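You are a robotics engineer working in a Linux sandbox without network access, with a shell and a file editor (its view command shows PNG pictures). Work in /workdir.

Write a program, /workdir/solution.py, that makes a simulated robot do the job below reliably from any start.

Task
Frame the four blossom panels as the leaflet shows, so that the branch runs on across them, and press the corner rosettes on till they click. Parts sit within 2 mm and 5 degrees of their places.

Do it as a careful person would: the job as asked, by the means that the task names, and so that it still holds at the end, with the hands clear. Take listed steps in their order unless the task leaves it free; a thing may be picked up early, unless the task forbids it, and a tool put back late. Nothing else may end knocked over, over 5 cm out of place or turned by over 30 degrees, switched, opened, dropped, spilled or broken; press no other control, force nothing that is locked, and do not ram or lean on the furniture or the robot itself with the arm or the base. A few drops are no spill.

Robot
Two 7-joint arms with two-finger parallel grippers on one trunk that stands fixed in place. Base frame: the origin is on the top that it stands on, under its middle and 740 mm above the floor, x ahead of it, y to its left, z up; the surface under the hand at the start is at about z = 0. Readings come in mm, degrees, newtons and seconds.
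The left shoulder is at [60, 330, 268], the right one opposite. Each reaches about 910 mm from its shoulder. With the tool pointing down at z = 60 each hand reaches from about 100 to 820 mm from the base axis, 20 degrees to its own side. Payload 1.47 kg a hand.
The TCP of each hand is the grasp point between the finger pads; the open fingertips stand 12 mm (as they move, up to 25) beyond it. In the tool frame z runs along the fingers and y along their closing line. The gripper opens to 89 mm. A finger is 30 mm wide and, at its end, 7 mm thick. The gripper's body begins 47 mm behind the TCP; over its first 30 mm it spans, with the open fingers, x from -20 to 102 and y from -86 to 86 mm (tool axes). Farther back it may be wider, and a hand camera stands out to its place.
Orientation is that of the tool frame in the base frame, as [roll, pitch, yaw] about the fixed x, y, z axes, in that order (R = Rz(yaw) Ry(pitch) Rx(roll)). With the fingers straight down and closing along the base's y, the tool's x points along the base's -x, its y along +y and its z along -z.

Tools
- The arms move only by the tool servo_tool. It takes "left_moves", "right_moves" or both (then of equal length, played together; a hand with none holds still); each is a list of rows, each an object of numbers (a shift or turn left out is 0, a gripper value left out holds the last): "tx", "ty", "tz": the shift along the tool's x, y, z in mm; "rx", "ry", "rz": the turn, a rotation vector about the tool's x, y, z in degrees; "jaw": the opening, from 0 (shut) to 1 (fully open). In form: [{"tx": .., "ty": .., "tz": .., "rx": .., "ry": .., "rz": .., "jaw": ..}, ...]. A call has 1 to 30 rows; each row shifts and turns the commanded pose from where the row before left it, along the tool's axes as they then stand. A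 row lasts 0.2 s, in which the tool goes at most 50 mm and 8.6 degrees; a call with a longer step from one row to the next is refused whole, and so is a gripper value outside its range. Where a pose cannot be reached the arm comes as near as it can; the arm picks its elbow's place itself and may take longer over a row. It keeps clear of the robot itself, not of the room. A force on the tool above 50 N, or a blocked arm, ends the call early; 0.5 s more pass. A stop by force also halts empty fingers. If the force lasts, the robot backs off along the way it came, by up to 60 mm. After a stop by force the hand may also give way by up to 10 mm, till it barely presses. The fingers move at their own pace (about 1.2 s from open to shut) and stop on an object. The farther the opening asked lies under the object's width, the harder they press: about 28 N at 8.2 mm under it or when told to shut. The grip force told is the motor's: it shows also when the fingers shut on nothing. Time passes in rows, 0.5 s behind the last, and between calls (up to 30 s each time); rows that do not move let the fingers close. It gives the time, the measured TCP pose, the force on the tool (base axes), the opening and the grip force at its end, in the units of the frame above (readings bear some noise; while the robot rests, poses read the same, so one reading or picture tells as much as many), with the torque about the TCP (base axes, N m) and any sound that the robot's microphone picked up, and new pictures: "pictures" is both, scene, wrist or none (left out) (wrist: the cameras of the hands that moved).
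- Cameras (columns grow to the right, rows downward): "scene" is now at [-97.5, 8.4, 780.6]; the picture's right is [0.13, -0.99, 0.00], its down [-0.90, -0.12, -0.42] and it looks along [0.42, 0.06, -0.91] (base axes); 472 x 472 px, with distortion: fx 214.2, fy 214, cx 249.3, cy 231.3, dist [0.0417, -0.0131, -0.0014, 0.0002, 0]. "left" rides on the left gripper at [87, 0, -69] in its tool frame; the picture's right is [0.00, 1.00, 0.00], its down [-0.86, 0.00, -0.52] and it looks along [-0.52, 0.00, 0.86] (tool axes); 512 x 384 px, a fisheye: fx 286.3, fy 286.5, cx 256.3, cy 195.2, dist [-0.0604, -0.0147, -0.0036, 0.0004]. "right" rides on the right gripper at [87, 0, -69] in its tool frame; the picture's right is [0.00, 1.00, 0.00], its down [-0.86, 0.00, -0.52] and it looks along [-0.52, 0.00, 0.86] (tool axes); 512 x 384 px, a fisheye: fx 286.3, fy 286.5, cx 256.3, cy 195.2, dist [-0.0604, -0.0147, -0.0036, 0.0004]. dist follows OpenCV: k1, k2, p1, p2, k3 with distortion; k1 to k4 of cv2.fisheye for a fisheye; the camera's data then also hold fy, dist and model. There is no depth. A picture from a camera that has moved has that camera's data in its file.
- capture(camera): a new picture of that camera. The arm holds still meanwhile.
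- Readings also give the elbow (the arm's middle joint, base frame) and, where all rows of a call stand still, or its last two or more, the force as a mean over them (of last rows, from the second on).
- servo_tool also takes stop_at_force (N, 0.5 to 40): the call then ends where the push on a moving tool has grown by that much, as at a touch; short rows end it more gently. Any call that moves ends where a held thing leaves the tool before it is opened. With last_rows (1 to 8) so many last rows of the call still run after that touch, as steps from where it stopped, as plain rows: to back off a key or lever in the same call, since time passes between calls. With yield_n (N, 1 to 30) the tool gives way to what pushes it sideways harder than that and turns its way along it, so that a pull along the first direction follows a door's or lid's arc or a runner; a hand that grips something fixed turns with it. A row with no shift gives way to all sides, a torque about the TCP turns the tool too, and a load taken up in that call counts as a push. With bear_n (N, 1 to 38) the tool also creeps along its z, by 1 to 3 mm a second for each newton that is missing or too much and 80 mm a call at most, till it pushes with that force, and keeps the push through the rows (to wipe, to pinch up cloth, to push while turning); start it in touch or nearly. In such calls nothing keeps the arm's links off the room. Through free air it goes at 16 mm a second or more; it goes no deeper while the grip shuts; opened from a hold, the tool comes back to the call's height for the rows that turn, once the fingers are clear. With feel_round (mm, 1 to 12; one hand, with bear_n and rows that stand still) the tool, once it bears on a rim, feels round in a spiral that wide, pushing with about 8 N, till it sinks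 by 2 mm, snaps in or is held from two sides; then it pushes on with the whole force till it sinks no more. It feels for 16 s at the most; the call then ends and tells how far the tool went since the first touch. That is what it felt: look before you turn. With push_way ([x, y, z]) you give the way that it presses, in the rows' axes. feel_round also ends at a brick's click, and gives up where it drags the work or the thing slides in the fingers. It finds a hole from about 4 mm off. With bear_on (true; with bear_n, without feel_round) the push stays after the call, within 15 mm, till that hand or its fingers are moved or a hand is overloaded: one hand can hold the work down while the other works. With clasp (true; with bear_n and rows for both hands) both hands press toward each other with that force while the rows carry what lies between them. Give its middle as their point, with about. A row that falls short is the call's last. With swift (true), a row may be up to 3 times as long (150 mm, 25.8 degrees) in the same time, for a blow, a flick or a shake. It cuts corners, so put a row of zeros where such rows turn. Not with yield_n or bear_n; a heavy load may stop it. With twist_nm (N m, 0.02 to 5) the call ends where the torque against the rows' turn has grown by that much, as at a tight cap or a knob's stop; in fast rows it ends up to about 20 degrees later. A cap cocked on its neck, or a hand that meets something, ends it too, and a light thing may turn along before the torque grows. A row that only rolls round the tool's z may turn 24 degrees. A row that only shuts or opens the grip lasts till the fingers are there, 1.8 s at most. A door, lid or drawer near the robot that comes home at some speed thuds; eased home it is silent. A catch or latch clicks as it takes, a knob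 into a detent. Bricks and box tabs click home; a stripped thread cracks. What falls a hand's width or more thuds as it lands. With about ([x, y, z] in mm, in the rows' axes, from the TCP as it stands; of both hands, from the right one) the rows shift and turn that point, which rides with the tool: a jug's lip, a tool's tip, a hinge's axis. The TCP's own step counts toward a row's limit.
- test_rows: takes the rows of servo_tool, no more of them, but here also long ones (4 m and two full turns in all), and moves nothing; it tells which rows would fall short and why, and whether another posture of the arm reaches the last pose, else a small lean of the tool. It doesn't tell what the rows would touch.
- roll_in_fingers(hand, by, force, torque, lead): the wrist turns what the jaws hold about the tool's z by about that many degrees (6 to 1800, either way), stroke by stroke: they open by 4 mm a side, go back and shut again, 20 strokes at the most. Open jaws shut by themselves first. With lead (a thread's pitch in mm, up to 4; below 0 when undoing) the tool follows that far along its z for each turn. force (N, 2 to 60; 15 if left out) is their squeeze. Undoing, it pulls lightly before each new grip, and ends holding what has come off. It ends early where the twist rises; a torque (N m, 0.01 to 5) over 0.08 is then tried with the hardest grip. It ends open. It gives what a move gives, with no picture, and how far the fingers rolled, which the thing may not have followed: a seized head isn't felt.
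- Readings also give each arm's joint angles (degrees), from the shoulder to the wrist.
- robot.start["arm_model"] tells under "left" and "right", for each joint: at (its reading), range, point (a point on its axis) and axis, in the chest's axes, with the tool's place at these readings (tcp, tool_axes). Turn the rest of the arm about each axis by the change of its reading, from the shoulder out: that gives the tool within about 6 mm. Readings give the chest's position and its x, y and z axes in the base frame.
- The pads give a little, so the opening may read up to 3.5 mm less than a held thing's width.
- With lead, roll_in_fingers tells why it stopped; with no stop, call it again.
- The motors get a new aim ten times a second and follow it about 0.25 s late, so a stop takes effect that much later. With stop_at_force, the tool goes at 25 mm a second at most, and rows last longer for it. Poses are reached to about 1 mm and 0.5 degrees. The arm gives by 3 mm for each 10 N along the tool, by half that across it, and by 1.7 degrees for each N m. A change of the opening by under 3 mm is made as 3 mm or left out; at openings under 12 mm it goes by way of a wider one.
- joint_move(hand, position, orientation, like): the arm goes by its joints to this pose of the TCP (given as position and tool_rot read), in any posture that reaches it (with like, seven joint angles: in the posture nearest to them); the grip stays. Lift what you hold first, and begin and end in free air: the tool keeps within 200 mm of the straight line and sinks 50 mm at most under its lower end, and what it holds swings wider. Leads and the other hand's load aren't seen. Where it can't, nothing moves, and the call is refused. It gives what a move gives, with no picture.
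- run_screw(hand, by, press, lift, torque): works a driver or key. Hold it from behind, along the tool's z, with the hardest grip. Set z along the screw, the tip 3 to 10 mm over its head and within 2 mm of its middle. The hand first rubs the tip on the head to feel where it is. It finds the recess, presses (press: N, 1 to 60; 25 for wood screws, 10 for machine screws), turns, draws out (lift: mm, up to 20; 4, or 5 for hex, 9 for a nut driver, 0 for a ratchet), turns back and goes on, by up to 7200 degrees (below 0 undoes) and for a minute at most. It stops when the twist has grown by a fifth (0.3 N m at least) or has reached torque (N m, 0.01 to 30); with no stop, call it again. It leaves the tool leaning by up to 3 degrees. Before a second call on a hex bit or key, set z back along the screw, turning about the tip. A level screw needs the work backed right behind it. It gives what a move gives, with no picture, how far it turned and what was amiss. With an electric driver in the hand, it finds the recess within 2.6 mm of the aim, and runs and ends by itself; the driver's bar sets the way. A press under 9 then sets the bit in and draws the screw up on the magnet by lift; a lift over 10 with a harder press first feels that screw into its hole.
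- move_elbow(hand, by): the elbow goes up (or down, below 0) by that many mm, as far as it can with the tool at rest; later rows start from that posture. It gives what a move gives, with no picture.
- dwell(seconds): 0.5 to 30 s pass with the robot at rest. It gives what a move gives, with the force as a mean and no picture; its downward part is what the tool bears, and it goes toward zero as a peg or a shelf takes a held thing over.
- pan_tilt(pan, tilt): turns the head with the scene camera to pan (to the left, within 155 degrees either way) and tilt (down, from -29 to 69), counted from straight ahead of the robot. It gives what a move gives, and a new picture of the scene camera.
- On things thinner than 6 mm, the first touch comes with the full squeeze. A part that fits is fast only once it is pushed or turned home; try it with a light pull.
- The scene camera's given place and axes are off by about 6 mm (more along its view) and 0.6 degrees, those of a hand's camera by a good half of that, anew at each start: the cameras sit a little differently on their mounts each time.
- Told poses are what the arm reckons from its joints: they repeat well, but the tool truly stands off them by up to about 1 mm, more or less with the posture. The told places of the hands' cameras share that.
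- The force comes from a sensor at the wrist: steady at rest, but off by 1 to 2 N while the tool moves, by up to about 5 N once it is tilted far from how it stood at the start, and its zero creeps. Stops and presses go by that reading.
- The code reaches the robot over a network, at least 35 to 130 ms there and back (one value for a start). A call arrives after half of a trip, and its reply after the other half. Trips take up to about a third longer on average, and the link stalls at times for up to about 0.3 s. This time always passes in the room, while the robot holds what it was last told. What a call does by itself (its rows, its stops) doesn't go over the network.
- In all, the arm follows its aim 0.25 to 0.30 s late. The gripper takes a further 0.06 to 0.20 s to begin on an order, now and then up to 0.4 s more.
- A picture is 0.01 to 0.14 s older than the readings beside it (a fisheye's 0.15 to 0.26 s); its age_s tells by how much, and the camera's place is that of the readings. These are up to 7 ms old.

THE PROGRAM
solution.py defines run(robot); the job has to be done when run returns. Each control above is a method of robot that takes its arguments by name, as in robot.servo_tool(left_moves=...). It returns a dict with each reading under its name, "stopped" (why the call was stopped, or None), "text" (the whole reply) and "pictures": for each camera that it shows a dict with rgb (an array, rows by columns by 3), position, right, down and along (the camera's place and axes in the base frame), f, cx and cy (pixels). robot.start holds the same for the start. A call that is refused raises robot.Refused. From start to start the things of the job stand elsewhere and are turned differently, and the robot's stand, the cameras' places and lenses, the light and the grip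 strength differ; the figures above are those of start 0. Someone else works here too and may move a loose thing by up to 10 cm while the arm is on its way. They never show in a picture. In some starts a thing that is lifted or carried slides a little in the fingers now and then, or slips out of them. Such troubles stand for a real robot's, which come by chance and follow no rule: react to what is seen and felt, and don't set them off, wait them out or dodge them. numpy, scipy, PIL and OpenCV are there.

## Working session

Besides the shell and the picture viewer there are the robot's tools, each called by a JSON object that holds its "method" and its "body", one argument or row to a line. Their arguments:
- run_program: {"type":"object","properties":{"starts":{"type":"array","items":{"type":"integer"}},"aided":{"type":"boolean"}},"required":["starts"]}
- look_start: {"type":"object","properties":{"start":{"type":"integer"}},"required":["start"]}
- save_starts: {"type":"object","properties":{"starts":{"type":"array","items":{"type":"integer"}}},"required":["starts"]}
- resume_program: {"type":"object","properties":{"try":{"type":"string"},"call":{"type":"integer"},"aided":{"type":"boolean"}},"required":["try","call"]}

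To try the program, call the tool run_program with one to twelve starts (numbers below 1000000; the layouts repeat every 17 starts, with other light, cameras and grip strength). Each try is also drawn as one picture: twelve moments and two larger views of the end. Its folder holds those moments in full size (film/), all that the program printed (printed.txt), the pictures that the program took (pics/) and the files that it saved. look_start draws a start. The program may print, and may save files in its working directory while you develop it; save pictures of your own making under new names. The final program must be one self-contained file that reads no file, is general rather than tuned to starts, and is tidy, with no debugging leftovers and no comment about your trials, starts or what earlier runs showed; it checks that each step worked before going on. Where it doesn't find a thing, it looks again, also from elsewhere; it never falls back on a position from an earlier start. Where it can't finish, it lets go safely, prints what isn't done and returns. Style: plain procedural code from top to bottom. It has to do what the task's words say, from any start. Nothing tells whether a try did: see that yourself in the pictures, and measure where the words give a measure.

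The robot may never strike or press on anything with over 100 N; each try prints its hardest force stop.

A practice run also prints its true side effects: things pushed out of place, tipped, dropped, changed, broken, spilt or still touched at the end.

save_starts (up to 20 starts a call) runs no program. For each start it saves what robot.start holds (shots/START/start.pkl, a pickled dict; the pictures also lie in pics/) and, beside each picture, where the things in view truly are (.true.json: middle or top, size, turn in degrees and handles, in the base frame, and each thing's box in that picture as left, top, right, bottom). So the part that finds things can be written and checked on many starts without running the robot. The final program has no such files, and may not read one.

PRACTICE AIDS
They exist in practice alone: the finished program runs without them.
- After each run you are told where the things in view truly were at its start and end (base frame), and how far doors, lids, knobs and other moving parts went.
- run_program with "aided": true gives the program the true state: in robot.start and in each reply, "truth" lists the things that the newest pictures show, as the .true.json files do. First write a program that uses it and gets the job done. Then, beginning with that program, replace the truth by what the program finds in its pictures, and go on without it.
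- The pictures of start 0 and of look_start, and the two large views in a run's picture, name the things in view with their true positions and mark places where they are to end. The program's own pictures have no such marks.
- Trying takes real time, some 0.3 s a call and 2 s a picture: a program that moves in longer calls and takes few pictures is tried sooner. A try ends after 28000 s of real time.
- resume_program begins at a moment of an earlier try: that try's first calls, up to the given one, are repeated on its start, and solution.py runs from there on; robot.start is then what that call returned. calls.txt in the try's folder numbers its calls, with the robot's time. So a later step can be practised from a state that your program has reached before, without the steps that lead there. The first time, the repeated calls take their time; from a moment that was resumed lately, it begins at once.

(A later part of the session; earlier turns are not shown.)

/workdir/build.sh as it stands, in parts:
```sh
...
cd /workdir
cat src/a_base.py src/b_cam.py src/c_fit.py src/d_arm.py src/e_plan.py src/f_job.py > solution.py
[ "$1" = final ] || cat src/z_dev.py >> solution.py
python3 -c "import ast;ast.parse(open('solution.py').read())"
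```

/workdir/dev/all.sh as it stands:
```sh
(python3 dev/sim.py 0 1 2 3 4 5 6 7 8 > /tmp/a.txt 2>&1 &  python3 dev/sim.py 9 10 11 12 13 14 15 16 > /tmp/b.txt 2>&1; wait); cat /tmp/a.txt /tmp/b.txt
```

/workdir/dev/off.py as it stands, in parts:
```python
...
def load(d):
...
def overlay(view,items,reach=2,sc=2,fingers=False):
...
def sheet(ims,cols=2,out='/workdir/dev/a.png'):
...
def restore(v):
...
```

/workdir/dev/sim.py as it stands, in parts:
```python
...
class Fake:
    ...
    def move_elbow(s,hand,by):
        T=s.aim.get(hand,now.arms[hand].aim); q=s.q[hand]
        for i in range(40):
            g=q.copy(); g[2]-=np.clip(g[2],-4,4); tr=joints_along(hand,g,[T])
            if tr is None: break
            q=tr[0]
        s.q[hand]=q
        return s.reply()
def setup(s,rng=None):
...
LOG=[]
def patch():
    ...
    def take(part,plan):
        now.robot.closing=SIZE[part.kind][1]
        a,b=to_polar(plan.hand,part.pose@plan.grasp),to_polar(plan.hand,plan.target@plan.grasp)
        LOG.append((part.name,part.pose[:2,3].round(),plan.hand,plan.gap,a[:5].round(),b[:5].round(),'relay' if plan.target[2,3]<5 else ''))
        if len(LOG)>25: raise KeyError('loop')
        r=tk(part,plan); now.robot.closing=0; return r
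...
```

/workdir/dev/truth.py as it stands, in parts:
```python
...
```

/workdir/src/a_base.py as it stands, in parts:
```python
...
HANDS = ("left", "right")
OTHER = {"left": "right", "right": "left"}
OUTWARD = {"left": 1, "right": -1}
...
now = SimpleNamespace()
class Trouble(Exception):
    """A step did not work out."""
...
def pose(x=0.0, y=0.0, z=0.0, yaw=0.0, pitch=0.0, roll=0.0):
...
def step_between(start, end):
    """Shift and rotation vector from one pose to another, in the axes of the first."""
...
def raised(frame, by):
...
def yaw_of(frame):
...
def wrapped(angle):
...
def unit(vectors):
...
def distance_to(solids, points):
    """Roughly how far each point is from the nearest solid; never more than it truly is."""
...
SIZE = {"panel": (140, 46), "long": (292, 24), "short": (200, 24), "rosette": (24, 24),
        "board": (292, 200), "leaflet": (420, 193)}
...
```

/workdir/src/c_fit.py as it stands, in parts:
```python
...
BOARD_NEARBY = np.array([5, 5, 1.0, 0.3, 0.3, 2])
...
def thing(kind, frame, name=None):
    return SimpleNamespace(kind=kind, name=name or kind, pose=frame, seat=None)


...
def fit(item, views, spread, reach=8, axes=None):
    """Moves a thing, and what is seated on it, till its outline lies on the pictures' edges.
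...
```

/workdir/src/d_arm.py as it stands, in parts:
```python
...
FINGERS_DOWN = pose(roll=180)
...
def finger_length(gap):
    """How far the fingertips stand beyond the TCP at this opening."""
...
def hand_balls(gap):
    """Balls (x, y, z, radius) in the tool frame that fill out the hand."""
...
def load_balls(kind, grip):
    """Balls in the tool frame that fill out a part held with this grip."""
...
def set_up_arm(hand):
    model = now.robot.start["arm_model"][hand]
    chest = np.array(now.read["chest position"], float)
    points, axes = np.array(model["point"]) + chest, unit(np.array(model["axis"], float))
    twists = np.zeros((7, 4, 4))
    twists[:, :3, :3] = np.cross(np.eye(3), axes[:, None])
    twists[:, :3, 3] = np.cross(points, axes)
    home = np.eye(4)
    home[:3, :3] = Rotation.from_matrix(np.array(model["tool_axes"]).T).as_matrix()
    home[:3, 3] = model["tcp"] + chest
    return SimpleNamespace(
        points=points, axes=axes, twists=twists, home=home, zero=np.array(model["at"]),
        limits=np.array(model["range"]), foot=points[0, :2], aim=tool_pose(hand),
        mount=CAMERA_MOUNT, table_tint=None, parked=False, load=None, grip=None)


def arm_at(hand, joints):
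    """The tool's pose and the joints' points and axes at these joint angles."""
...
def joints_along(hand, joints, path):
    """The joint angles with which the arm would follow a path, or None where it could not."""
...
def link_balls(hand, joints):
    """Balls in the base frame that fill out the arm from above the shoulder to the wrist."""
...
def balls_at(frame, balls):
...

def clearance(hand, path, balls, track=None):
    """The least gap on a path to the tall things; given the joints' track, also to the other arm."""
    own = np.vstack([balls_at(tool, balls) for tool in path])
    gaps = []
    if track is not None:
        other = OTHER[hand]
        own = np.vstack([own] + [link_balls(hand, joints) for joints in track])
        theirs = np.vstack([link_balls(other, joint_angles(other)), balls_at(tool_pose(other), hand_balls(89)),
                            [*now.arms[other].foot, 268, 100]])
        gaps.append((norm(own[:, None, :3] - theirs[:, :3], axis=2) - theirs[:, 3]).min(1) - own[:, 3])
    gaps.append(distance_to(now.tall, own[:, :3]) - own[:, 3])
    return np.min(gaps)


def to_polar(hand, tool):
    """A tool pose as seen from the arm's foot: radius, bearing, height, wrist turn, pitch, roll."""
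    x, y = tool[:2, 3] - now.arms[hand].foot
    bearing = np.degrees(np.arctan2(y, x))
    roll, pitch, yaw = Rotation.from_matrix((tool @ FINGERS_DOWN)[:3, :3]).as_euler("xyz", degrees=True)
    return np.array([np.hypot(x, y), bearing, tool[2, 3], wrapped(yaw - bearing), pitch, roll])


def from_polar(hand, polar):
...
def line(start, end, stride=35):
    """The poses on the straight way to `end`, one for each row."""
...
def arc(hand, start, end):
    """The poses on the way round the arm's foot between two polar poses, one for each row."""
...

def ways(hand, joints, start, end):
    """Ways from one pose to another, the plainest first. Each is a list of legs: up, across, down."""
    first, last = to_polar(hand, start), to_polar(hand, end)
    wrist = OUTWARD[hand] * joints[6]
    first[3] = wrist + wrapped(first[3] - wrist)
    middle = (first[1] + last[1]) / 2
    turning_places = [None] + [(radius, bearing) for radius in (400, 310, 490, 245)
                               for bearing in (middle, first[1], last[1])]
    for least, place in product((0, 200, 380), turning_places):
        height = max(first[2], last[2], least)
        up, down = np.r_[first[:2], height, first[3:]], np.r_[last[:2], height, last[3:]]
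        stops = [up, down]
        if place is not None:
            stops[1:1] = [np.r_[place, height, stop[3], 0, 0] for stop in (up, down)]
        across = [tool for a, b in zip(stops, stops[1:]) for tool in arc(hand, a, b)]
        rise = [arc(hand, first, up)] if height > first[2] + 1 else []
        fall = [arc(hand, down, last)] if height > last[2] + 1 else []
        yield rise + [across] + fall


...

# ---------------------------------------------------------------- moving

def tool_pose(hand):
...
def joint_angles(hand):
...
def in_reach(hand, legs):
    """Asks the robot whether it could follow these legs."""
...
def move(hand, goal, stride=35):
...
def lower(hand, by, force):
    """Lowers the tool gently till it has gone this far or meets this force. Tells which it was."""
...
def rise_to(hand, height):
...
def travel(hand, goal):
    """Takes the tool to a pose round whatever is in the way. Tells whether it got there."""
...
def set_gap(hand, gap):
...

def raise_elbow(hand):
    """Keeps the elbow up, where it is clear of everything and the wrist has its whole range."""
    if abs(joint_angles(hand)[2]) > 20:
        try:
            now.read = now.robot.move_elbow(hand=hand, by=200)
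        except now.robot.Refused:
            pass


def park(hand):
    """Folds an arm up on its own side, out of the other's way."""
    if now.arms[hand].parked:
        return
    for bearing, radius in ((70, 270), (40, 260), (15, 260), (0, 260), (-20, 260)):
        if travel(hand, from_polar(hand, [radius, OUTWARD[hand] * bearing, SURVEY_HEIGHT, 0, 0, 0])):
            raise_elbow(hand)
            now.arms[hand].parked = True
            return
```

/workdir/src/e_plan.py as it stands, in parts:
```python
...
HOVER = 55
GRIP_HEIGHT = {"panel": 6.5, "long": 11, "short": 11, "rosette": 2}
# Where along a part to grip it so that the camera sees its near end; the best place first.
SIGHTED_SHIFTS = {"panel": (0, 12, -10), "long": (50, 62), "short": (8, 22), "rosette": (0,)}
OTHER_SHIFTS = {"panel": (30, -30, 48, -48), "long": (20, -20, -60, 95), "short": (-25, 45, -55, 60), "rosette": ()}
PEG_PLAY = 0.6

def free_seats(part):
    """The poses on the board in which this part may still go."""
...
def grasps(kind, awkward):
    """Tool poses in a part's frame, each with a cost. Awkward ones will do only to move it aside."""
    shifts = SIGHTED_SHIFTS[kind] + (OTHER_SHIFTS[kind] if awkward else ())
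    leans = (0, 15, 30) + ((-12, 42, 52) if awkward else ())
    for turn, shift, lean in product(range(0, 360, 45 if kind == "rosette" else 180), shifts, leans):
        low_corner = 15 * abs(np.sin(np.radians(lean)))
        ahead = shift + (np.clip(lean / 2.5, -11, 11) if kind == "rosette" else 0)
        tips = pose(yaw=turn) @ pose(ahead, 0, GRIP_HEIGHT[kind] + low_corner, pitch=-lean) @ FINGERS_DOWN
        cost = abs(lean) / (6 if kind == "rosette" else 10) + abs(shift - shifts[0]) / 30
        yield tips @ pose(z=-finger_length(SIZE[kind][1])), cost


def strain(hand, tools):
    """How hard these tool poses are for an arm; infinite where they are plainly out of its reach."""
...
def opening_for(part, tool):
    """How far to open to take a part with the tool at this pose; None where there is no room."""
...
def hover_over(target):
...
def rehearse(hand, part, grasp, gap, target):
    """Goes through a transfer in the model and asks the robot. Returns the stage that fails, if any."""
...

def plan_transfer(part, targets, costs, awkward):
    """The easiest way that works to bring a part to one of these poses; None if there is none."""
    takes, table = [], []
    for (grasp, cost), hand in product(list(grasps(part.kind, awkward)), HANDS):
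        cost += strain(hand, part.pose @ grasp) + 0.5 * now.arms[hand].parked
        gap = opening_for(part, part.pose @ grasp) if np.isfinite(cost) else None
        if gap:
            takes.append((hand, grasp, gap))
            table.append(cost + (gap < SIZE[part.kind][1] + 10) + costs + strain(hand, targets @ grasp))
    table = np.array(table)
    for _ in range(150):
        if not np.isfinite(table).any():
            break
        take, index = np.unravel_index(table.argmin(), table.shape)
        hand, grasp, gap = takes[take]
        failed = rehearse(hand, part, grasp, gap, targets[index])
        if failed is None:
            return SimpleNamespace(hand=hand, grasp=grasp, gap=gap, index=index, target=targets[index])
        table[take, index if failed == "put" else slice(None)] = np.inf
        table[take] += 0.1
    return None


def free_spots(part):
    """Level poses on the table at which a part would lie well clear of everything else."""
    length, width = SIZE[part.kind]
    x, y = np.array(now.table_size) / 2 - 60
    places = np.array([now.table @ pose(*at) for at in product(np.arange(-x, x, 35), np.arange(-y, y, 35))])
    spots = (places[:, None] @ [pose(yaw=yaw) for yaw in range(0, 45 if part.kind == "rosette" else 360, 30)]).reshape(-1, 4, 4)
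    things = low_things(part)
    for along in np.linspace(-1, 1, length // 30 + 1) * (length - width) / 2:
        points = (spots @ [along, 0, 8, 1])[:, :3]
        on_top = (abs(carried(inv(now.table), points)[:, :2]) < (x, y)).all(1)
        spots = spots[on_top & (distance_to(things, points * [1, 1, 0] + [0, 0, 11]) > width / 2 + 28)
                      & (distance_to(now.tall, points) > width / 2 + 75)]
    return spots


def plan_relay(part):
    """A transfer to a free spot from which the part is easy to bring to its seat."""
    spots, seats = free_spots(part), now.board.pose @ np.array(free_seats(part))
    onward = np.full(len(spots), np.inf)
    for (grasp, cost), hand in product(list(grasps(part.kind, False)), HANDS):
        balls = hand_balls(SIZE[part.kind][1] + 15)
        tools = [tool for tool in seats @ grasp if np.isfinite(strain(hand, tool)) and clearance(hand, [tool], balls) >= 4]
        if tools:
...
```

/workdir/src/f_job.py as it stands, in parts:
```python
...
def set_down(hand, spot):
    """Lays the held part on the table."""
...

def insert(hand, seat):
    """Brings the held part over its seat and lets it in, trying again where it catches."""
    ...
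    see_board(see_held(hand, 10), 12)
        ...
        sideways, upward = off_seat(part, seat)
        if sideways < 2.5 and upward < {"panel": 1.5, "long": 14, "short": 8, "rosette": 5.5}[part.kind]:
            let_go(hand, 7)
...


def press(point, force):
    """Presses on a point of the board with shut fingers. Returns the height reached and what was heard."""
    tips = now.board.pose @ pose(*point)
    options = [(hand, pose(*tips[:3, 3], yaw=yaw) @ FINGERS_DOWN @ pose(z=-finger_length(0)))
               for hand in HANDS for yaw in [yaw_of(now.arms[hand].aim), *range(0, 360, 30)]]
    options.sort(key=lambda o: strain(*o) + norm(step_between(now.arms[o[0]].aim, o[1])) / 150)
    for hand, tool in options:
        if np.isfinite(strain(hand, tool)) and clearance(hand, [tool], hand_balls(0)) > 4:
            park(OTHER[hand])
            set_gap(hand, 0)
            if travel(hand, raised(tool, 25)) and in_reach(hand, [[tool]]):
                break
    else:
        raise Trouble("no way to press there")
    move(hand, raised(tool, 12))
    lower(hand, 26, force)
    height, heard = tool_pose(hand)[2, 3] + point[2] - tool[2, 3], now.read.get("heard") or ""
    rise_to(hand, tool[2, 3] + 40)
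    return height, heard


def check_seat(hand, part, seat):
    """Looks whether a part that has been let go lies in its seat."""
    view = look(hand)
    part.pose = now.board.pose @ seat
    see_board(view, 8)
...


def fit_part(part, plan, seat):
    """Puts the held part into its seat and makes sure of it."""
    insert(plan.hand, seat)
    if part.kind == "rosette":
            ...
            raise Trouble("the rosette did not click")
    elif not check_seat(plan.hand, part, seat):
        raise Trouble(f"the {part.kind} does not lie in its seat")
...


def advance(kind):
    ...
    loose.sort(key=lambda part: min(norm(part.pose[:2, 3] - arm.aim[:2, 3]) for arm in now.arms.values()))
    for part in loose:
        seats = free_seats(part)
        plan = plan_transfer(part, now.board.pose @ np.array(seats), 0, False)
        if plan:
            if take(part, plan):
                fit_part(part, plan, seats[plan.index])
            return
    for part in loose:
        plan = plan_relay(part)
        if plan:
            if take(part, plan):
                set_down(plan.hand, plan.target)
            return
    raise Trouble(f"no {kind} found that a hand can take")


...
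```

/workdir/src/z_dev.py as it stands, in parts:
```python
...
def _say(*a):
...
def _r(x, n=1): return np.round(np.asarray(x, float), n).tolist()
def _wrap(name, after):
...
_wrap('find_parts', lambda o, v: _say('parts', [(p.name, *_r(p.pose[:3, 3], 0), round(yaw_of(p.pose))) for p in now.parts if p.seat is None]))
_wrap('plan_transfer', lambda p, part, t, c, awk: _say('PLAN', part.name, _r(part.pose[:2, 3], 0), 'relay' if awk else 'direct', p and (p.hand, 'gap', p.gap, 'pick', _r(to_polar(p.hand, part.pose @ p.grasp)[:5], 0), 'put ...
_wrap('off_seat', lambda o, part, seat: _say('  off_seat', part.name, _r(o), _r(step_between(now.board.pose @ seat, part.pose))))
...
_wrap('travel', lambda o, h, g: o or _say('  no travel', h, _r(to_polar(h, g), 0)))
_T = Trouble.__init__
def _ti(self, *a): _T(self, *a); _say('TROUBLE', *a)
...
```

```bash
cd /workdir && python3 - <<'EOF'
s=open('src/d_arm.py').read()
a=s.index('def ways('); b=s.index('# ---------------------------------------------------------------- moving')
s=s[:a]+'''def lifted(polar, height):
    """A polar pose raised toward this height, as far as the arm's length allows."""
    ceiling = np.sqrt(max(675 ** 2 - polar[0] ** 2, 0))
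    return np.r_[polar[:2], max(polar[2], min(height, ceiling)), polar[3:]]


def ways(hand, joints, start, end):
    """Ways from one pose to another, the plainest first. Each is a list of legs: up, across, down."""
    first, last = to_polar(hand, start), to_polar(hand, end)
    wrist = OUTWARD[hand] * joints[6]
    first[3] = wrist + wrapped(first[3] - wrist)
    middle = (first[1] + last[1]) / 2
    turning_places = [None] + [(radius, bearing) for radius in (420, 320, 510, 245)
                               for bearing in (middle, first[1], last[1])]
    for place, least in product(turning_places, (0, 200, 380)):
        height = max(first[2], last[2], least)
        up, down = lifted(first, height), lifted(last, height)
        stops = [up, down]
        if place is not None:
            stops[1:1] = [np.r_[place, height, stop[3:]] for stop in (up, down)]
        across = [tool for a, b in zip(stops, stops[1:]) for tool in arc(hand, a, b)]
        rise = [arc(hand, first, up)] if up[2] > first[2] + 1 else []
        fall = [arc(hand, down, last)] if down[2] > last[2] + 1 else []
        yield rise + [across] + fall


def find_way(hand, joints, start, end, balls):
    """The first way that is free and in reach, with the joint angles at its end; else None."""
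    if clearance(hand, [end], balls) < 3:
        return None
    margin = min(20, clearance(hand, [start, end], balls) - 3)
    link_margin = min(5, margin, clearance(hand, [start], balls, [joints]) - 3)
    tries = 0
    for legs in ways(hand, joints, start, end):
        path = sum(legs, [])
        if clearance(hand, path, balls) < margin:
            continue
        track = joints_along(hand, joints, path)
        if track is not None and clearance(hand, path, balls, track) >= link_margin:
            return legs, track[-1]
        tries += 1
        if tries == 9:
            break
    return None


'''+s[b:]
a=s.index('def raise_elbow('); b=s.index('def park(')
s=s[:a]+'''def raise_elbow(hand):
    """Keeps the elbow up, where it is clear of everything and the wrist has its whole range."""
    shoulder, elbow, wrist = arm_at(hand, joint_angles(hand))[1][[1, 3, 5]]
    if abs((elbow - shoulder) @ unit(np.cross(wrist - shoulder, (0, 0, 1)))) > 30:
        try:
            now.read = now.robot.move_elbow(hand=hand, by=300)
        except now.robot.Refused:
            pass


'''+s[b:]
open('src/d_arm.py','w').write(s)

s=open('src/e_plan.py').read()
a=s.index('# Where along a part'); b=s.index('PEG_PLAY')
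s=s[:a]+'''# Where along a part to grip it so that the camera sees its near end; the best place first.
SIGHTED_SHIFTS = {"panel": (-18, -4, 14, 32), "long": (50, 64, 80), "short": (8, 24, 42, 60), "rosette": (0,)}
BLIND_SHIFTS = {"panel": (50, -34, -50), "long": (20, -20, -60, 100), "short": (-25, -55), "rosette": ()}
'''+s[b:]
s=s.replace('OTHER_SHIFTS[kind]','BLIND_SHIFTS[kind]').replace('leans = (0, 15, 30) + ((-12, 42, 52) if awkward else ())','leans = (0, 15, -12, 30) + ((42, 52) if awkward else ())')
a=s.index('def plan_relay(')
s=s[:a]+'''def can_seat(hand, kind, grasp, seat):
    """Whether a hand could bring a part to its seat with this grasp, coming from an easy place."""
    target = now.board.pose @ seat
    loaded = np.vstack([hand_balls(SIZE[kind][1] + 8), load_balls(kind, inv(grasp))])
    over, at = hover_over(target) @ grasp, target @ grasp
    if not np.isfinite(strain(hand, at)) or clearance(hand, [over, at], loaded) < 4:
        return False
    goal = to_polar(hand, over)
    easy = [420, goal[1], 200, 0, 0, 0]
    joints = np.array([-OUTWARD[hand] * goal[1], -15, 0, 130, 0, 65, 0])
    path = line(arm_at(hand, joints)[0], from_polar(hand, easy)) + arc(hand, np.array(easy), goal) + line(over, at)
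    track = joints_along(hand, joints, path)
    return track is not None and clearance(hand, [at], loaded, track[-1:], other_arm=False) >= 5


def plan_relay(part):
    """A transfer to a free spot from which the part is easy to bring to its seat."""
    spots = free_spots(part)
    onward = np.full(len(spots), np.inf)
    for (grasp, cost), hand in product(list(grasps(part.kind, False)), HANDS):
        seats = [seat for seat in free_seats(part) if can_seat(hand, part.kind, grasp, seat)]
        if seats:
            cost += strain(hand, now.board.pose @ np.array(seats) @ grasp).min()
            onward = np.minimum(onward, cost + 2 * strain(hand, spots @ grasp))
    for tried in part.tried + [part.pose]:
        onward += 5 * (norm((spots - tried)[:, :2] * [100, 100, 0, 1], axis=(1, 2)) < 120)
    return plan_transfer(part, spots, onward + norm(spots[:, :2, 3] - part.pose[:2, 3], axis=1) / 400, True)
'''
open('src/e_plan.py','w').write(s)
s=open('src/d_arm.py').read()
a=s.index('def clearance('); b=s.index('def to_polar(')
s=s[:a]+'''def clearance(hand, path, balls, track=None, other_arm=True):
    """The least gap on a path to the tall things; given the joints' track, also to the other arm."""
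    own = np.vstack([balls_at(tool, balls) for tool in path] + [link_balls(hand, joints) for joints in track or []])
    gaps = distance_to(now.tall, own[:, :3])
    if track and other_arm:
        other = OTHER[hand]
        theirs = np.vstack([link_balls(other, joint_angles(other)), balls_at(tool_pose(other), hand_balls(89)),
                            [*now.arms[other].foot, 268, 100]])
        gaps = np.minimum(gaps, (norm(own[:, None, :3] - theirs[:, :3], axis=2) - theirs[:, 3]).min(1))
    return (gaps - own[:, 3]).min()


'''+s[b:]
open('src/d_arm.py','w').write(s)
s=open('src/c_fit.py').read()
s=s.replace('pose=frame, seat=None)','pose=frame, seat=None, tried=[])')
open('src/c_fit.py','w').write(s)
s=open('src/f_job.py').read()
a=s.index('def press('); b=s.index('def check_seat(')
s=s[:a]+'''def press(point, force):
    """Presses on a point of the board with shut fingers. Returns the height reached and what was heard."""
    tips = (now.board.pose @ pose(*point))[:3, 3]
    options = []
    for hand, lean in product(HANDS, (0, 10, -10, 20, -20)):
        for yaw in (yaw_of(now.arms[hand].aim), *range(0, 360, 30)):
            tool = pose(*tips, yaw=yaw, pitch=-lean) @ FINGERS_DOWN @ pose(z=-finger_length(0))
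            cost = strain(hand, tool) + abs(lean) / 3 + norm(step_between(now.arms[hand].aim, tool)) / 150
            if np.isfinite(cost) and clearance(hand, [tool], hand_balls(0)) > 4:
                options.append((cost, hand, tool))
    for _, hand, tool in sorted(options, key=lambda option: option[0]):
        park(OTHER[hand])
        set_gap(hand, 0)
        if travel(hand, raised(tool, 25)) and in_reach(hand, [[tool]]):
            break
    else:
        raise Trouble("no way to press there")
    move(hand, raised(tool, 12))
    lower(hand, 26, force)
    height, heard = tool_pose(hand)[2, 3] + point[2] - tool[2, 3], now.read.get("heard") or ""
    rise_to(hand, tool[2, 3] + 40)
    return height, heard


'''+s[b:]
s=s.replace('''            if take(part, plan):
                set_down(plan.hand, plan.target)''','''            if take(part, plan):
                part.tried.append(plan.target)
                set_down(plan.hand, plan.target)''')
open('src/f_job.py','w').write(s)

s=open('dev/sim.py').read()
a=s.index('        for i in range(40):'); b=s.index('        s.q[hand]=q\n        return')
s=s[:a]+'''        for i in range(120):
            tool,pts,ax=arm_at(hand,q); J=np.c_[np.cross(ax,tool[:3,3]-pts)/300,ax]; n=np.linalg.svd(J.T)[2][-1]
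            rise=np.cross(ax[:3],pts[3]-pts[:3])[:,2]@n[:3]
            if abs(rise)<3: break
            tr=joints_along(hand,q+n*np.clip(rise/4,-3,3),[T])
            if tr is None: break
            q=tr[0]
'''+s[b:]
s=s.replace("if len(LOG)>25","if len(LOG)>20")
open('dev/sim.py','w').write(s)
EOF
./build.sh final; sh dev/all.sh
```

```text
0 (10, 6) cpu 3 sim 423 bad 0 
     rosette [ 270. -314.] left 39 [677. -72.  27. -10.   0.] [484. -54.  59. -17.   0.] 
     rosette [  63. -172.] left 39 [ 502.  -90.   30. -122.   12.] [169. -42.  62.  62.  12.] 
1 (10, 6) cpu 2 sim 429 bad 0 
     rosette [ 219. -339.] left 39 [688. -77.  27.  14.   0.] [476. -41.  59.  19.   0.] 
     rosette [124.  34.] left 39 [303. -78.  30.  29.  12.] [361.  -7.  62. -15.  12.] 
     rosette [ 572. -201.] right 39 [528.  14.  27.  28.   0.] [641.  73.  59.  -6.   0.] 
2 (10, 6) cpu 2 sim 177 bad 0 FAIL Trouble("no way to the panel's seat")
     red [ 559. -193.] left 61 [708. -47.  30.  32.   0.] [361. -44.  39. 160.   0.] 
3 (10, 6) cpu 2 sim 436 bad 0 
     red [ 425. -218.] left 61 [648. -58.  30.  55.   0.] [452. -47.  39. -57.   0.] 
     rosette [ 282. -312.] left 39 [679. -71.  27. -11.   0.] [414. -73.  59.  -8.   0.] 
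4 (10, 6) cpu 6 sim 463 bad 0 
     blue [  91. -541.] right 61 [214. -82.  32. -41.  12.] [423.  41.  41.  48.  12.] 
     pink [ 169. -242.] right 61 [ 155.   46.   33. -132.  -15.] [322.  53.  42.  36. -15.] 
     rosette [ 135. -412.] right 39 [ 114.  -45.   31. -118.  -42.] [429. -52.  31.  37. -42.] relay
5 (10, 6) cpu 3 sim 418 bad 0 
     white [ 615. -208.] right 61 [550.  13.  30.  -7.   0.] [656.  53.  39.  42.   0.] 
     short [397. 469.] left 39 [377.  22.  39. -22.  12.] [231. -42.  51. -43.  12.] 
     rosette [ 203. -300.] left 39 [646. -77.  30. -34. -15.] [491. -25.  62.   7. -15.] 
6 (10, 6) cpu 6 sim 454 bad 0 
     pink [ 562. -208.] left 61 [721. -46.  30. -33.   0.] [321. -19.  39. 107.   0.] 
     rosette [ 281. -276.] left 39 [645. -70.  27. 108.   0.] [ 205.    2.   59. -116.    0.] 
7 (10, 6) cpu 4 sim 435 bad 0 
     blue [ 189. -491.] right 61 [207. -51.  32. -53.  12.] [313.  34.  41.  29.  12.] 
     pink [ 253. -321.] left 61 [681. -72.  30. -98.   0.] [442. -69.  39. -48.   0.] 
     white [ 668. -325.] right 61 [572.   1.  32. 169.  12.] [311.  69.  41.  -6.  12.] 
     short [274. 385.] left 39 [232.  16.  39.  30.  12.] [398. -83.  51. -34.  12.] 
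     rosette [ 271. -403.] right 39 [224. -19.  30. -12.  12.] [267.  17.  62. -21.  12.] 
8 (10, 6) cpu 3 sim 463 bad 0 
     blue [ 299. -266.] left 61 [ 645.  -67.   30. -101.    0.] [536. -61.  39.  63.   0.] 
     pink [109. -14.] right 61 [373.  79.  32. -11.  12.] [480.  86.  32. -87.  12.] relay
     rosette [ 233. -416.] right 39 [194. -26.  30. -14.  12.] [403.  23.  62.   2.  12.] 
9 (9, 6) cpu 7 sim 522 bad 0 
     red [509.  30.] right 61 [563.  40.  30. -45.   0.] [643.  63.  39. 118.   0.] 
     pink [266. -17.] right 61 [378.  54.  30. 100.   0.] [683.  68.  39. -67.   0.] 
     white [551. -98.] left 61 [645. -43.  30.  72.   0.] [259.   8.  39.  -7.   0.] 
     long [312. 515.] left 39 [359.  31.  39. -30.  12.] [221. -31.  51. -58.  12.] 
     rosette [ 89. -96.] left 39 [ 427.  -86.   31. -103.  -30.] [369.  12.  63.  57. -30.] 
     rosette [ 141. -190.] right 39 [163.  60.  31. 146. -30.] [756.  76.  63.  38. -30.] 
10 (7, 6) cpu 5 sim 410 bad 0 
     white [ 203. -307.] right 61 [ 155.   10.   33. -162.  -15.] [701.  48.  42.  82. -15.] 
     blue [239. 324.] right 61 [660.  75.  30.  -3.   0.] [516.  50.  39.  80.   0.] 
     short [726. 483.] left 39 [690.  13.  36. -40.   0.] [509. -12.  48. -38.   0.] 
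     rosette [195. 193.] left 39 [193. -45.  30. -18.  12.] [437.  -5.  62.  22.  12.] 
11 (10, 6) cpu 5 sim 278 bad 0 FAIL Trouble('no short found that a hand can take')
     pink [ 100. -189.] left 61 [518. -84.  32.  99.  12.] [ 417.  -53.   41. -130.   12.] 
     blue [ 197. -328.] left 61 [672. -78.  32. 102.  12.] [528. -60.  41.  57.  12.] 
12 (10, 6) cpu 2 sim 415 bad 0 
     rosette [ 287. -289.] left 39 [659. -70.  27. -16.   0.] [286. -17.  59. -18.   0.] 
13 (10, 6) cpu 2 sim 424 bad 0 
     short [265. 389.] left 39 [226.  15.  39. -11.  12.] [371. -21.  51.  10.  12.] 
     rosette [ 244. -365.] left 39 [719. -75.  27.   9.   0.] [445. -20.  59. -59.   0.] 
14 (7, 6) cpu 18 sim 473 bad 13 
     short [700. 376.] left 39 [645.   3.  36. -60.   0.] [417. -30.  48.  56.   0.] 
     short [761. 499.] left 39 [721.  13.  36. -86.   0.] [248.   8.  48.  18.   0.] 
     rosette [  45. -125.] left 39 [455. -92.  30. -96. -15.] [325.  13.  62.  81. -15.] 
     rosette [ 76. -53.] left 39 [ 391.  -87.   29. -148.  -52.] [430. -44.  29.  89. -52.] relay
     rosette [375.  36.] left 39 [431. -43.  30. -92. -15.] [ 159.   -2.   62. -129.  -15.] 
15 (10, 6) cpu 2 sim 413 bad 0 
     rosette [129. -18.] right 39 [320.  77.  30. -49.  12.] [276.  42.  62. -14.  12.] 
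16 (10, 6) cpu 3 sim 452 bad 0 
     blue [ 249. -410.] right 61 [197. -20.  32. -56.  12.] [439.  46.  41.  32.  12.] 
     white [ 482. -297.] left 61 [744. -58.  33.  62. -15.] [298. -64.  42. -38. -15.] 
     red [ 616. -153.] left 61 [684. -44.  34.  33. -30.] [619. -52.  34. -38. -30.] relay
```

```bash
cd /workdir && for s in 2 11; do echo == $s; python3 dev/t3.py $s 2; done; cat >> dev/t3.py <<'EOF'
for h in HANDS: print(h,now.arms[h].parked,to_polar(h,now.arms[h].aim),joint_angles(h))
EOF
python3 dev/t3.py 11 0;  python3 dev/t3.py 2 0
```

```text
== 2
no way to the panel's seat
panel [array([ 559., -193.])] 25
left [310. -52. 101. -12.   0.]->[270.  70. 330.   0.   0.] ends post 111 r20 z161 | [0 post 111 r20 z199 None] [1 post 111 r20 z199 None] [13 post 111 r20 z199 None] [26 post 111 r20 z201 None] [27 wall 84 r27 z402 None] [30 post 111 r20 z199 None]
left [310. -52. 101. -12.   0.]->[260.  40. 330.   0.   0.] ends post 111 r20 z161 | [0 post 111 r20 z199 None] [1 post 111 r20 z199 None] [13 post 111 r20 z199 None] [26 post 111 r20 z201 None] [27 leaflet 110 r27 z402 None] [30 post 111 r20 z199 None]
== 11
no short found that a hand can take
short [array([139., 351.])] 0

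no short found that a hand can take
short [array([139., 351.])] 0

left False [365.06 -38.65 118.2   35.65   0.    -0.  ] [-130.55   10.19  169.08  147.57   -2.85   42.47   37.8 ]
right True [260. -40. 330.  -0.   0.  -0.] [-170.77   53.18  150.98  134.84  -22.87   94.2    28.95]
no way to the panel's seat
panel [array([ 559., -193.])] 25

left False [708.05 -47.09  84.86  32.09   0.    -0.  ] [-127.48  -61.78  167.35   46.53   11.66   72.63   27.93]
right True [260. -40. 330.  -0.   0.  -0.] [-169.47   53.58  150.27  134.73  -23.62   94.51   29.86]
```

```bash
cd /workdir && python3 - <<'EOF'
s=open('src/d_arm.py').read()
s=s.replace('''    shoulder, elbow, wrist = arm_at(hand, joint_angles(hand))[1][[1, 3, 5]]
    if abs((elbow - shoulder) @ unit(np.cross(wrist - shoulder, (0, 0, 1)))) > 30:''','''    if abs(joint_angles(hand)[2]) > 15:''')
open('src/d_arm.py','w').write(s)

s=open('src/e_plan.py').read()
a=s.index('def plan_transfer('); b=s.index('def free_spots(')
s=s[:a]+'''def alike(tools, others):
    """For each pose, how many of the others are much the same."""
    apart = (tools[..., None, :3, :] - np.reshape(others, (-1, 4, 4))[:, :3]) * [60, 60, 60, 1]
    return (norm(apart, axis=(-2, -1)) < 22).sum(-1)


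def plan_transfer(part, targets, costs, awkward):
    """The easiest way that works to bring a part to one of these poses; None if there is none.

    What has been tried before, and is needed again because it failed, counts as less easy."""
    takes, table = [], []
    for (grasp, cost), hand in product(list(grasps(part.kind, awkward)), HANDS):
        tried = now.arms[hand].tried
        cost += strain(hand, part.pose @ grasp) + 0.5 * now.arms[hand].parked + alike(part.pose @ grasp, tried)
        gap = opening_for(part, part.pose @ grasp) if np.isfinite(cost) else None
        if gap:
            takes.append((hand, grasp, gap))
            cost += gap < SIZE[part.kind][1] + 10
            table.append(cost + costs + strain(hand, targets @ grasp) + alike(targets @ grasp, tried))
    table = np.array(table)
    for _ in range(150):
        if not np.isfinite(table).any():
            break
        take, index = np.unravel_index(table.argmin(), table.shape)
        hand, grasp, gap = takes[take]
        failed = rehearse(hand, part, grasp, gap, targets[index])
        if failed is None:
            return SimpleNamespace(hand=hand, grasp=grasp, gap=gap, target=targets[index], seat=None,
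                                   cost=table[take, index])
        table[take, index if failed == "put" else slice(None)] = np.inf
        table[take] += 0.1
    return None


'''+s[b:]
a=s.index('    for tried in part.tried'); 
s=s[:a]+'''    onward += norm(spots[:, :2, 3] - part.pose[:2, 3], axis=1) / 400 + 5 * alike(spots, part.pose)
    return plan_transfer(part, spots, onward, True)


def plan_for(part):
    """Straight to the seat, unless it is much easier, or only possible, by way of a spot on the table."""
    plan = plan_transfer(part, now.board.pose @ np.array(free_seats(part)), 0, False)
    if plan:
        plan.seat = inv(now.board.pose) @ plan.target
    if plan is None or plan.cost > 5:
        relay = plan_relay(part)
        if relay and (plan is None or relay.cost + 2 < plan.cost):
            return relay
    return plan
'''
open('src/e_plan.py','w').write(s)
s=open('src/c_fit.py').read()
s=s.replace('pose=frame, seat=None, tried=[])','pose=frame, seat=None)')
open('src/c_fit.py','w').write(s)
s=open('src/d_arm.py').read()
s=s.replace('load=None, grip=None)','load=None, grip=None, tried=[])')
open('src/d_arm.py','w').write(s)

s=open('src/f_job.py').read()
a=s.index('    for part in loose:\n        seats'); b=s.index('    raise Trouble(f"no {kind} found')
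s=s[:a]+'''    for part in loose:
        plan = plan_for(part)
        if plan is None:
            continue
        if take(part, plan):
            if plan.seat is None:
                set_down(plan.hand, plan.target)
            else:
                fit_part(part, plan.hand, plan.seat)
        return
'''+s[b:]
s=s.replace('def fit_part(part, plan, seat):','def fit_part(part, hand, seat):').replace('insert(plan.hand, seat)','insert(hand, seat)').replace('check_seat(plan.hand, part, seat)','check_seat(hand, part, seat)')
s=s.replace('''        return False
    move(hand, raised(part.pose, HOVER - 15)''','''        return False
    arm.tried += [part.pose @ plan.grasp, plan.target @ plan.grasp]
    move(hand, raised(part.pose, HOVER - 15)''')
s=s.replace('{"panel": 1.5, "long": 14','{"panel": 2, "long": 14')
open('src/f_job.py','w').write(s)
s=open('src/z_dev.py').read()
s=s.replace("_wrap('plan_transfer', lambda p, part, t, c, awk: _say('PLAN', part.name, _r(part.pose[:2, 3], 0), 'relay' if awk else 'direct', p and (p.hand, 'gap', p.gap,","_wrap('plan_for', lambda p, part: _say('PLAN', part.name, _r(part.pose[:2, 3], 0), p and ('relay' if p.seat is None else 'direct', _r(p.cost), _r(joint_angles(p.hand), 0), p.hand, 'gap', p.gap, 'shift', _r(norm(p.grasp[:2, 3]), 0),")
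s+=''
s=s.replace("_T = Trouble","_re = raise_elbow\ndef raise_elbow(h):\n    q = joint_angles(h); _re(h)\n    if (q != joint_angles(h)).any(): _say('  elbow', h, _r(q, 0), _r(joint_angles(h), 0))\n_T = Trouble")
open('src/z_dev.py','w').write(s)
EOF
./build.sh final; sh dev/all.sh | grep -E "cpu|relay"; ./build.sh; python3 -c "
import pickle;print(pickle.load(open('shots/0/start.pkl','rb'))['arm_model']['left']['range'])"
```

```text
0 (10, 6) cpu 3 sim 416 bad 0 
1 (10, 6) cpu 2 sim 429 bad 0 
2 (10, 6) cpu 2 sim 177 bad 0 FAIL Trouble("no way to the panel's seat")
3 (10, 6) cpu 2 sim 436 bad 0 
4 (10, 6) cpu 7 sim 457 bad 0 
     rosette [ 135. -412.] right 39 [ 114.  -45.   31. -118.  -42.] [429. -52.  31.  37. -42.] relay
5 (10, 6) cpu 2 sim 420 bad 10 
6 (10, 6) cpu 5 sim 453 bad 4 
7 (10, 6) cpu 3 sim 435 bad 0 
8 (10, 6) cpu 3 sim 471 bad 0 
     pink [109. -14.] right 61 [373.  79.  32. -11.  12.] [344.  70.  32.  19.  12.] relay
9 (9, 6) cpu 11 sim 522 bad 0 
10 (7, 6) cpu 8 sim 410 bad 0 
11 (10, 6) cpu 6 sim 278 bad 0 FAIL Trouble('no short found that a hand can take')
12 (10, 6) cpu 2 sim 415 bad 0 
13 (10, 6) cpu 2 sim 424 bad 0 
14 (7, 6) cpu 16 sim 473 bad 13 
     rosette [ 76. -53.] left 39 [ 391.  -87.   29. -148.  -52.] [430. -44.  29.  89. -52.] relay
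15 (10, 6) cpu 2 sim 413 bad 0 
16 (10, 6) cpu 2 sim 450 bad 0 
     red [ 616. -153.] left 61 [684. -44.  34.  33. -30.] [619. -52.  34. -38. -30.] relay
[[-175.0, 175.0], [-116.0, 118.0], [-175.0, 175.0], [-3.0, 181.0], [-175.0, 175.0], [-95.0, 178.0], [-175.0, 175.0]]
```

{"method": "run_program", "body": {
  "starts": [3],
  "aided": true
}}

```text
start 3: the program ran to its end; ended at 477 s after 323 calls; force stops 0; side effects: none; picture: runs/014_start3/film.png
truly, at the start (base frame, mm): frame back board middle [331.0, -13.0, 20.0], turned -14.0 degrees; white blossom panel middle [477.0, -487.0, 9.0], turned -111.0 degrees; pink blossom panel middle [250.0, -224.0, 9.0], turned -62.0 degrees; red blossom panel middle [425.0, -218.0, 9.0], turned 87.0 degrees; blue blossom panel middle [526.0, -329.0, 9.0], turned 129.0 degrees; long gilt moulding middle [341.0, 179.0, 10.0], turned -3.0 degrees; short gilt moulding middle [385.0, 464.0, 10.0], turned -17.0 degrees; long gilt moulding middle [297.0, 254.0, 10.0], turned 8.0 degrees; short gilt moulding middle [394.0, 349.0, 10.0], turned 8.0 degrees; corner rosette middle [282.0, -312.0, 8.0], turned -149.0 degrees; corner rosette middle [408.0, -291.0, 8.0], turned 89.0 degrees; corner rosette middle [600.0, -229.0, 8.0], turned -73.0 degrees; corner rosette middle [349.0, -346.0, 8.0], turned -58.0 degrees; leaflet middle [663.0, 58.0, 133.0], turned -90.0 degrees
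truly, at the end (base frame, mm): frame back board middle [331.0, -13.0, 20.0], turned -14.0 degrees; white blossom panel middle [241.0, 9.0, 18.0], turned -14.0 degrees; pink blossom panel middle [302.0, -6.0, 18.0], turned -14.0 degrees; red blossom panel middle [361.0, -20.0, 18.0], turned -14.0 degrees; blue blossom panel middle [421.0, -38.0, 18.0], turned -14.0 degrees; long gilt moulding middle [310.0, -99.0, 22.0], turned -14.0 degrees; short gilt moulding middle [385.0, 464.0, 10.0], turned -17.0 degrees; long gilt moulding middle [353.0, 72.0, 22.0], turned -14.0 degrees; short gilt moulding middle [394.0, 349.0, 10.0], turned 8.0 degrees; corner rosette middle [282.0, -312.0, 8.0], turned -149.0 degrees; corner rosette middle [408.0, -291.0, 8.0], turned 89.0 degrees; corner rosette middle [600.0, -229.0, 8.0], turned -73.0 degrees; corner rosette middle [349.0, -346.0, 8.0], turned -58.0 degrees
Trouble: the long does not lie in its seat
Trouble: no long found that a hand can take
Trouble: no long found that a hand can take
Trouble: no long found that a hand can take
  477 v76 END cpu 25 {'panel': 4, 'long': 1, 'short': 0, 'rosette': 0}
```

```bash
cd /workdir; cut -c1-200 runs/014_start3/log.txt | grep -v -E "fit (white|red|pink|blue|board) q(0.[6-9]|1)|name" | head -90
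```

```text
   12 v-1   elbow right [-16.0, -53.0, -32.0, 133.0, -25.0, 95.0, 31.0] [-69.0, -41.0, -0.0, 135.0, -0.0, 86.0, 1.0]
  100 v15 mounts 16 [[2.9, -3.25, 4.93, -0.1, 0.38, -0.33], [4.28, 3.35, 2.23, 0.06, 0.04, -0.35]]
  100 v15 parts [('long', 297.0, 254.0, 1.0, 8), ('long', 341.0, 178.0, 0.0, -3), ('white', 477.0, -487.0, -0.0, -21), ('red', 425.0, -218.0, 0.0, 177), ('pink', 249.0, -224.0, 1.0, 27), ('blue', 524.
  105 v15 PLAN red [425.0, -218.0] ('direct', 0.6, [23.0, 3.0, 28.0, 131.0, -2.0, 46.0, 112.0], 'left', 'gap', 61, 'shift', 18.0, 'pick', [648.0, -58.0, 30.0, 54.0, -0.0], 'put', [452.0, -47.0, 39.0, 
  119 v16   lower 40.0 False [406.3, -218.2, 29.6] F [0.0, 0.3, -0.1] 
  135 v19   line_up [0.02, 0.03, -0.06, -0.2, 0.13, 0.26]
  137 v19   lower 8.5 True [366.2, -1.6, 38.9] F [-0.3, -0.6, 0.4] 
  138 v20   off_seat red [0.2, 0.8] [-0.2, -0.1, 0.7, 0.1, 0.1, -0.0]
  141 v21   off_seat red [0.2, 1.1] [-0.2, -0.1, 0.4, 0.3, -0.5, -0.0]
  141 v21 DONE red
  143 v21   elbow left [-23.0, 22.0, 72.0, 130.0, -29.0, 47.0, -36.0] [-6.0, 12.0, 53.0, 130.0, -13.0, 43.0, -47.0]
  143 v21 PLAN pink [249.0, -224.0] ('direct', 0.2, [-6.0, 12.0, 53.0, 130.0, -13.0, 43.0, -47.0], 'left', 'gap', 61, 'shift', 18.0, 'pick', [583.0, -69.0, 30.0, -83.0, -0.0], 'put', [402.0, -52.0, 40
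  155 v22   lower 40.0 False [266.1, -215.8, 30.3] F [0.2, 0.2, 0.0] 
  170 v25   line_up [-0.31, -0.38, -0.51, -0.09, 0.17, 0.15]
  172 v25   lower 8.5 True [305.5, 11.2, 39.2] F [0.1, 0.6, 0.7] 
  173 v26   off_seat pink [0.4, 0.4] [0.0, 0.4, 0.2, -0.1, -0.1, 0.1]
  176 v27   off_seat pink [0.5, 1.0] [-0.2, 0.4, 0.2, -0.2, -0.5, -0.1]
  176 v27 DONE pink
  185 v27 PLAN white [477.0, -487.0] ('direct', 0.5, [-89.0, -42.0, 12.0, 135.0, 8.0, 87.0, -10.0], 'right', 'gap', 61, 'shift', 18.0, 'pick', [427.0, -21.0, 30.0, -0.0, 0.0], 'put', [367.0, 61.0, 40.
  200 v28   lower 40.0 False [460.2, -479.5, 30.0] F [-0.3, 0.6, -0.4] 
  215 v31   line_up [0.01, 0.21, 0.21, 0.05, 0.01, -0.18]
  217 v31   lower 8.5 True [237.1, -7.6, 39.8] F [-0.2, 0.0, 0.3] 
  218 v32   off_seat white [0.5, 0.2] [-0.5, 0.3, -0.1, -0.1, 0.2, 0.1]
  222 v33   off_seat white [0.4, 1.1] [-0.4, 0.3, 0.2, -0.0, -0.7, -0.0]
  222 v33 DONE white
  223 v33   elbow right [-4.0, -17.0, 66.0, 147.0, 24.0, 43.0, -33.0] [3.0, -14.0, 59.0, 147.0, 18.0, 42.0, -28.0]
  223 v33 PLAN blue [524.0, -331.0] ('direct', 0.8, [3.0, -14.0, 59.0, 147.0, 18.0, 42.0, -28.0], 'right', 'gap', 61, 'shift', 18.0, 'pick', [478.0, 1.0, 30.0, -142.0, -0.0], 'put', [453.0, 38.0, 39.0
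  240 v34   lower 40.0 False [538.6, -318.3, 30.0] F [-0.6, 0.6, -0.3] 
  258 v37   line_up [0.23, -0.03, -0.99, -0.14, -0.38, 0.25]
  260 v37   lower 8.5 True [417.2, -53.0, 39.3] F [-0.7, 0.3, -0.1] 
  261 v38   off_seat blue [0.4, 0.5] [-0.0, -0.1, 0.3, -0.2, 0.1, 0.2]
  265 v39   off_seat blue [0.3, 1.1] [0.1, -0.3, 0.5, 0.1, -0.5, 0.0]
  265 v39 DONE blue
  266 v39 PLAN long [341.0, 178.0] ('direct', 0.3, [-3.0, 9.0, 41.0, 131.0, -9.0, 43.0, -32.0], 'right', 'gap', 39, 'shift', 50.0, 'pick', [605.0, 57.0, 36.0, -60.0, 0.0], 'put', [371.0, 36.0, 49.0, -
  273 v40    fit long q1.00 [-0.2, 1.0, -0.1, 0.0, -0.1, -0.2]
  280 v40   lower 40.0 False [391.3, 176.5, 35.8] F [-0.3, 0.2, -0.3] 
  284 v41    fit long q1.00 [-0.1, -0.7, -0.8, -0.0, -0.2, 0.1]
  288 v42    fit long q1.00 [-0.0, -0.0, -0.0, 0.1, -0.1, 0.0]
  290 v43    fit long q0.92 [0.0, -0.0, -0.0, 0.0, -0.1, 0.0]
  291 v43   line_up [-0.23, -0.35, -0.07, 0.23, -0.03, 0.0]
  294 v43   lower 18.5 False [359.7, -110.6, 62.8] F [-0.1, 1.3, -0.6] 
  297 v43   lower 9.5 False [359.7, -111.3, 53.8] F [-0.9, 4.1, 0.8] 
  298 v44    fit long q0.93 [-0.1, 0.2, 1.9, 0.0, 0.7, -0.2]
  298 v44   off_seat long [1.1, 7.0] [0.1, -0.2, 5.2, 0.1, 0.7, -0.4]
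  302 v45    fit long q0.96 [0.6, -1.4, -0.3, 0.1, -0.7, -0.4]
  302 v45   off_seat long [2.3, 1.6] [0.6, -1.4, -0.3, 0.1, -0.7, -0.4]
  302 v45 TROUBLE the long does not lie in its seat
  352 v55 parts [('long', 297.0, 254.0, 0.0, 8), ('long', 309.0, -100.0, 0.0, -14), ('short', 385.0, 463.0, -0.0, -17), ('short', 394.0, 349.0, -0.0, 9), ('rosette', 408.0, -292.0, 0.0, -108), ('roset
  357 v55   elbow left [-55.0, -7.0, -39.0, 109.0, 23.0, 83.0, -106.0] [-55.0, -7.0, -39.0, 109.0, 23.0, 83.0, -106.0]
  357 v55 PLAN long [309.0, -100.0] None
  357 v55 PLAN long [297.0, 254.0] ('direct', 0.2, [-55.0, -7.0, -39.0, 109.0, 23.0, 83.0, -106.0], 'left', 'gap', 39, 'shift', 50.0, 'pick', [295.0, -14.0, 37.0, 22.0, 0.0], 'put', [435.0, -38.0, 49.
  367 v56    fit long q0.97 [0.0, 0.0, -0.1, -0.0, 0.0, -0.0]
  374 v56   lower 40.0 False [345.7, 261.5, 35.6] F [0.1, 0.2, -0.2] 
  378 v57    fit long q0.93 [-0.1, 0.0, -0.7, -0.0, -0.1, 0.1]
  382 v58    fit long q0.92 [0.0, 0.0, 0.0, -0.0, 0.1, -0.0]
  384 v59    fit long q0.93 [-0.0, -0.0, 0.1, -0.0, 0.0, -0.0]
  386 v59   line_up [-0.16, -0.14, -0.74, 0.13, 0.12, 0.09]
  389 v59   lower 18.5 False [400.4, 59.8, 65.0] F [-2.4, 0.9, 0.5] 
  392 v59   lower 11.4 False [400.5, 60.7, 53.5] F [-1.9, 0.3, 0.0] 
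  393 v60    fit long q0.86 [-0.1, -0.0, 1.4, 0.0, 0.5, -0.0]
  393 v60   off_seat long [1.2, 3.4] [-0.6, 1.2, 2.6, -0.1, 0.3, 0.0]
  396 v61    fit long q0.99 [-1.0, -0.0, -3.9, 0.0, -0.2, 0.1]
  396 v61   off_seat long [1.0, -3.3] [-1.0, -0.0, -3.9, 0.0, -0.2, 0.1]
  396 v61 DONE long
  398 v61   elbow left [-65.0, -12.0, 103.0, 133.0, 16.0, 46.0, 12.0] [-82.0, -5.0, 120.0, 134.0, 6.0, 44.0, 20.0]
  398 v61 PLAN long [309.0, -100.0] None
  398 v61 TROUBLE no long found that a hand can take
  422 v66   no travel left [270.0, 70.0, 330.0, 0.0, 0.0, -0.0]
  426 v66   elbow left [-152.0, 63.0, 144.0, 133.0, -32.0, 102.0, 42.0] [-175.0, 51.0, 153.0, 135.0, -21.0, 93.0, 26.0]
  447 v71 parts [('long', 309.0, -97.0, 0.0, -15), ('short', 385.0, 463.0, 0.0, -18), ('short', 394.0, 349.0, 0.0, 8), ('rosette', 348.0, -346.0, 0.0, -112), ('rosette', 408.0, -291.0, 0.0, -100), ('r
  452 v71   elbow right [-26.0, -26.0, -40.0, 123.0, 12.0, 80.0, -96.0] [-37.0, -23.0, -31.0, 122.0, 16.0, 82.0, -101.0]
  452 v71 PLAN long [309.0, -97.0] None
  452 v71 TROUBLE no long found that a hand can take
  477 v76   no travel left [400.0, -70.0, 330.0, -90.0, -28.0, -0.0]
  477 v76   no travel left [270.0, -70.0, 330.0, -90.0, -28.0, -0.0]
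  477 v76   no travel left [400.0, -35.0, 330.0, -90.0, -28.0, -0.0]
  477 v76   no travel left [270.0, -35.0, 330.0, -90.0, -28.0, -0.0]
  477 v76   no travel left [400.0, 0.0, 330.0, -90.0, -28.0, -0.0]
  477 v76   no travel left [270.0, 0.0, 330.0, -90.0, -28.0, -0.0]
  477 v76   no travel left [400.0, 35.0, 330.0, -90.0, -28.0, -0.0]
  477 v76   no travel left [270.0, 35.0, 330.0, -90.0, -28.0, -0.0]
  477 v76   no travel left [400.0, 70.0, 330.0, -90.0, -28.0, -0.0]
  477 v76   no travel left [270.0, 70.0, 330.0, -90.0, -28.0, -0.0]
  477 v76    fit short q1.00 [-1.5, 7.3, -0.1, -0.0, 0.0, -3.9]
  477 v76 parts [('long', 306.0, -96.0, 0.0, -14), ('short', 395.0, 349.0, -0.0, 8), ('short', 385.0, 462.0, -0.0, -18), ('rosette', 600.0, -229.0, 0.0, -71), ('rosette', 407.0, -292.0, 0.0, -75), ('r
  477 v76 PLAN long [306.0, -96.0] None
  477 v76 TROUBLE no long found that a hand can take
  477 v76 END cpu 25 {'panel': 4, 'long': 1, 'short': 0, 'rosette': 0}
```

```bash
cd /workdir && cat > dev/t2.py <<'EOF'
from off import *
V=load(glob.glob('runs/014*')[0]); ims=[]
for i in (44,45,60,61):
    v=V[i]; restore(V[i if i in (44,60) else i-1]); a=now.arms[v.hand]; p=a.load
    seat=min(free_seats(p),key=lambda s:norm((now.board.pose@s-p.pose)[:3]*[50,50,50,1]))
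    if i in (45,61): p.pose=now.board.pose@seat
    b=now.board.pose; fit(now.board,[v],BOARD_NEARBY,8); print(i,'board',step_between(b,now.board.pose))
    if i in (45,61): p.pose=now.board.pose@seat
    ims.append(overlay(v,[now.board]+[q for q in now.parts if q.seat is not None or q is p],sc=1.8))
sheet(ims)
EOF
python3 dev/t2.py
```

```text
44 board [ 0.26  3.06 -0.2  -0.15  0.11  0.09]
45 board [-0.33  1.87 -1.44 -0.3  -0.02 -0.15]
60 board [-0.21 -0.67 -0.02 -0.13  0.14 -0.03]
61 board [ 0.33  0.83  0.47 -0.03 -0.15 -0.07]
```

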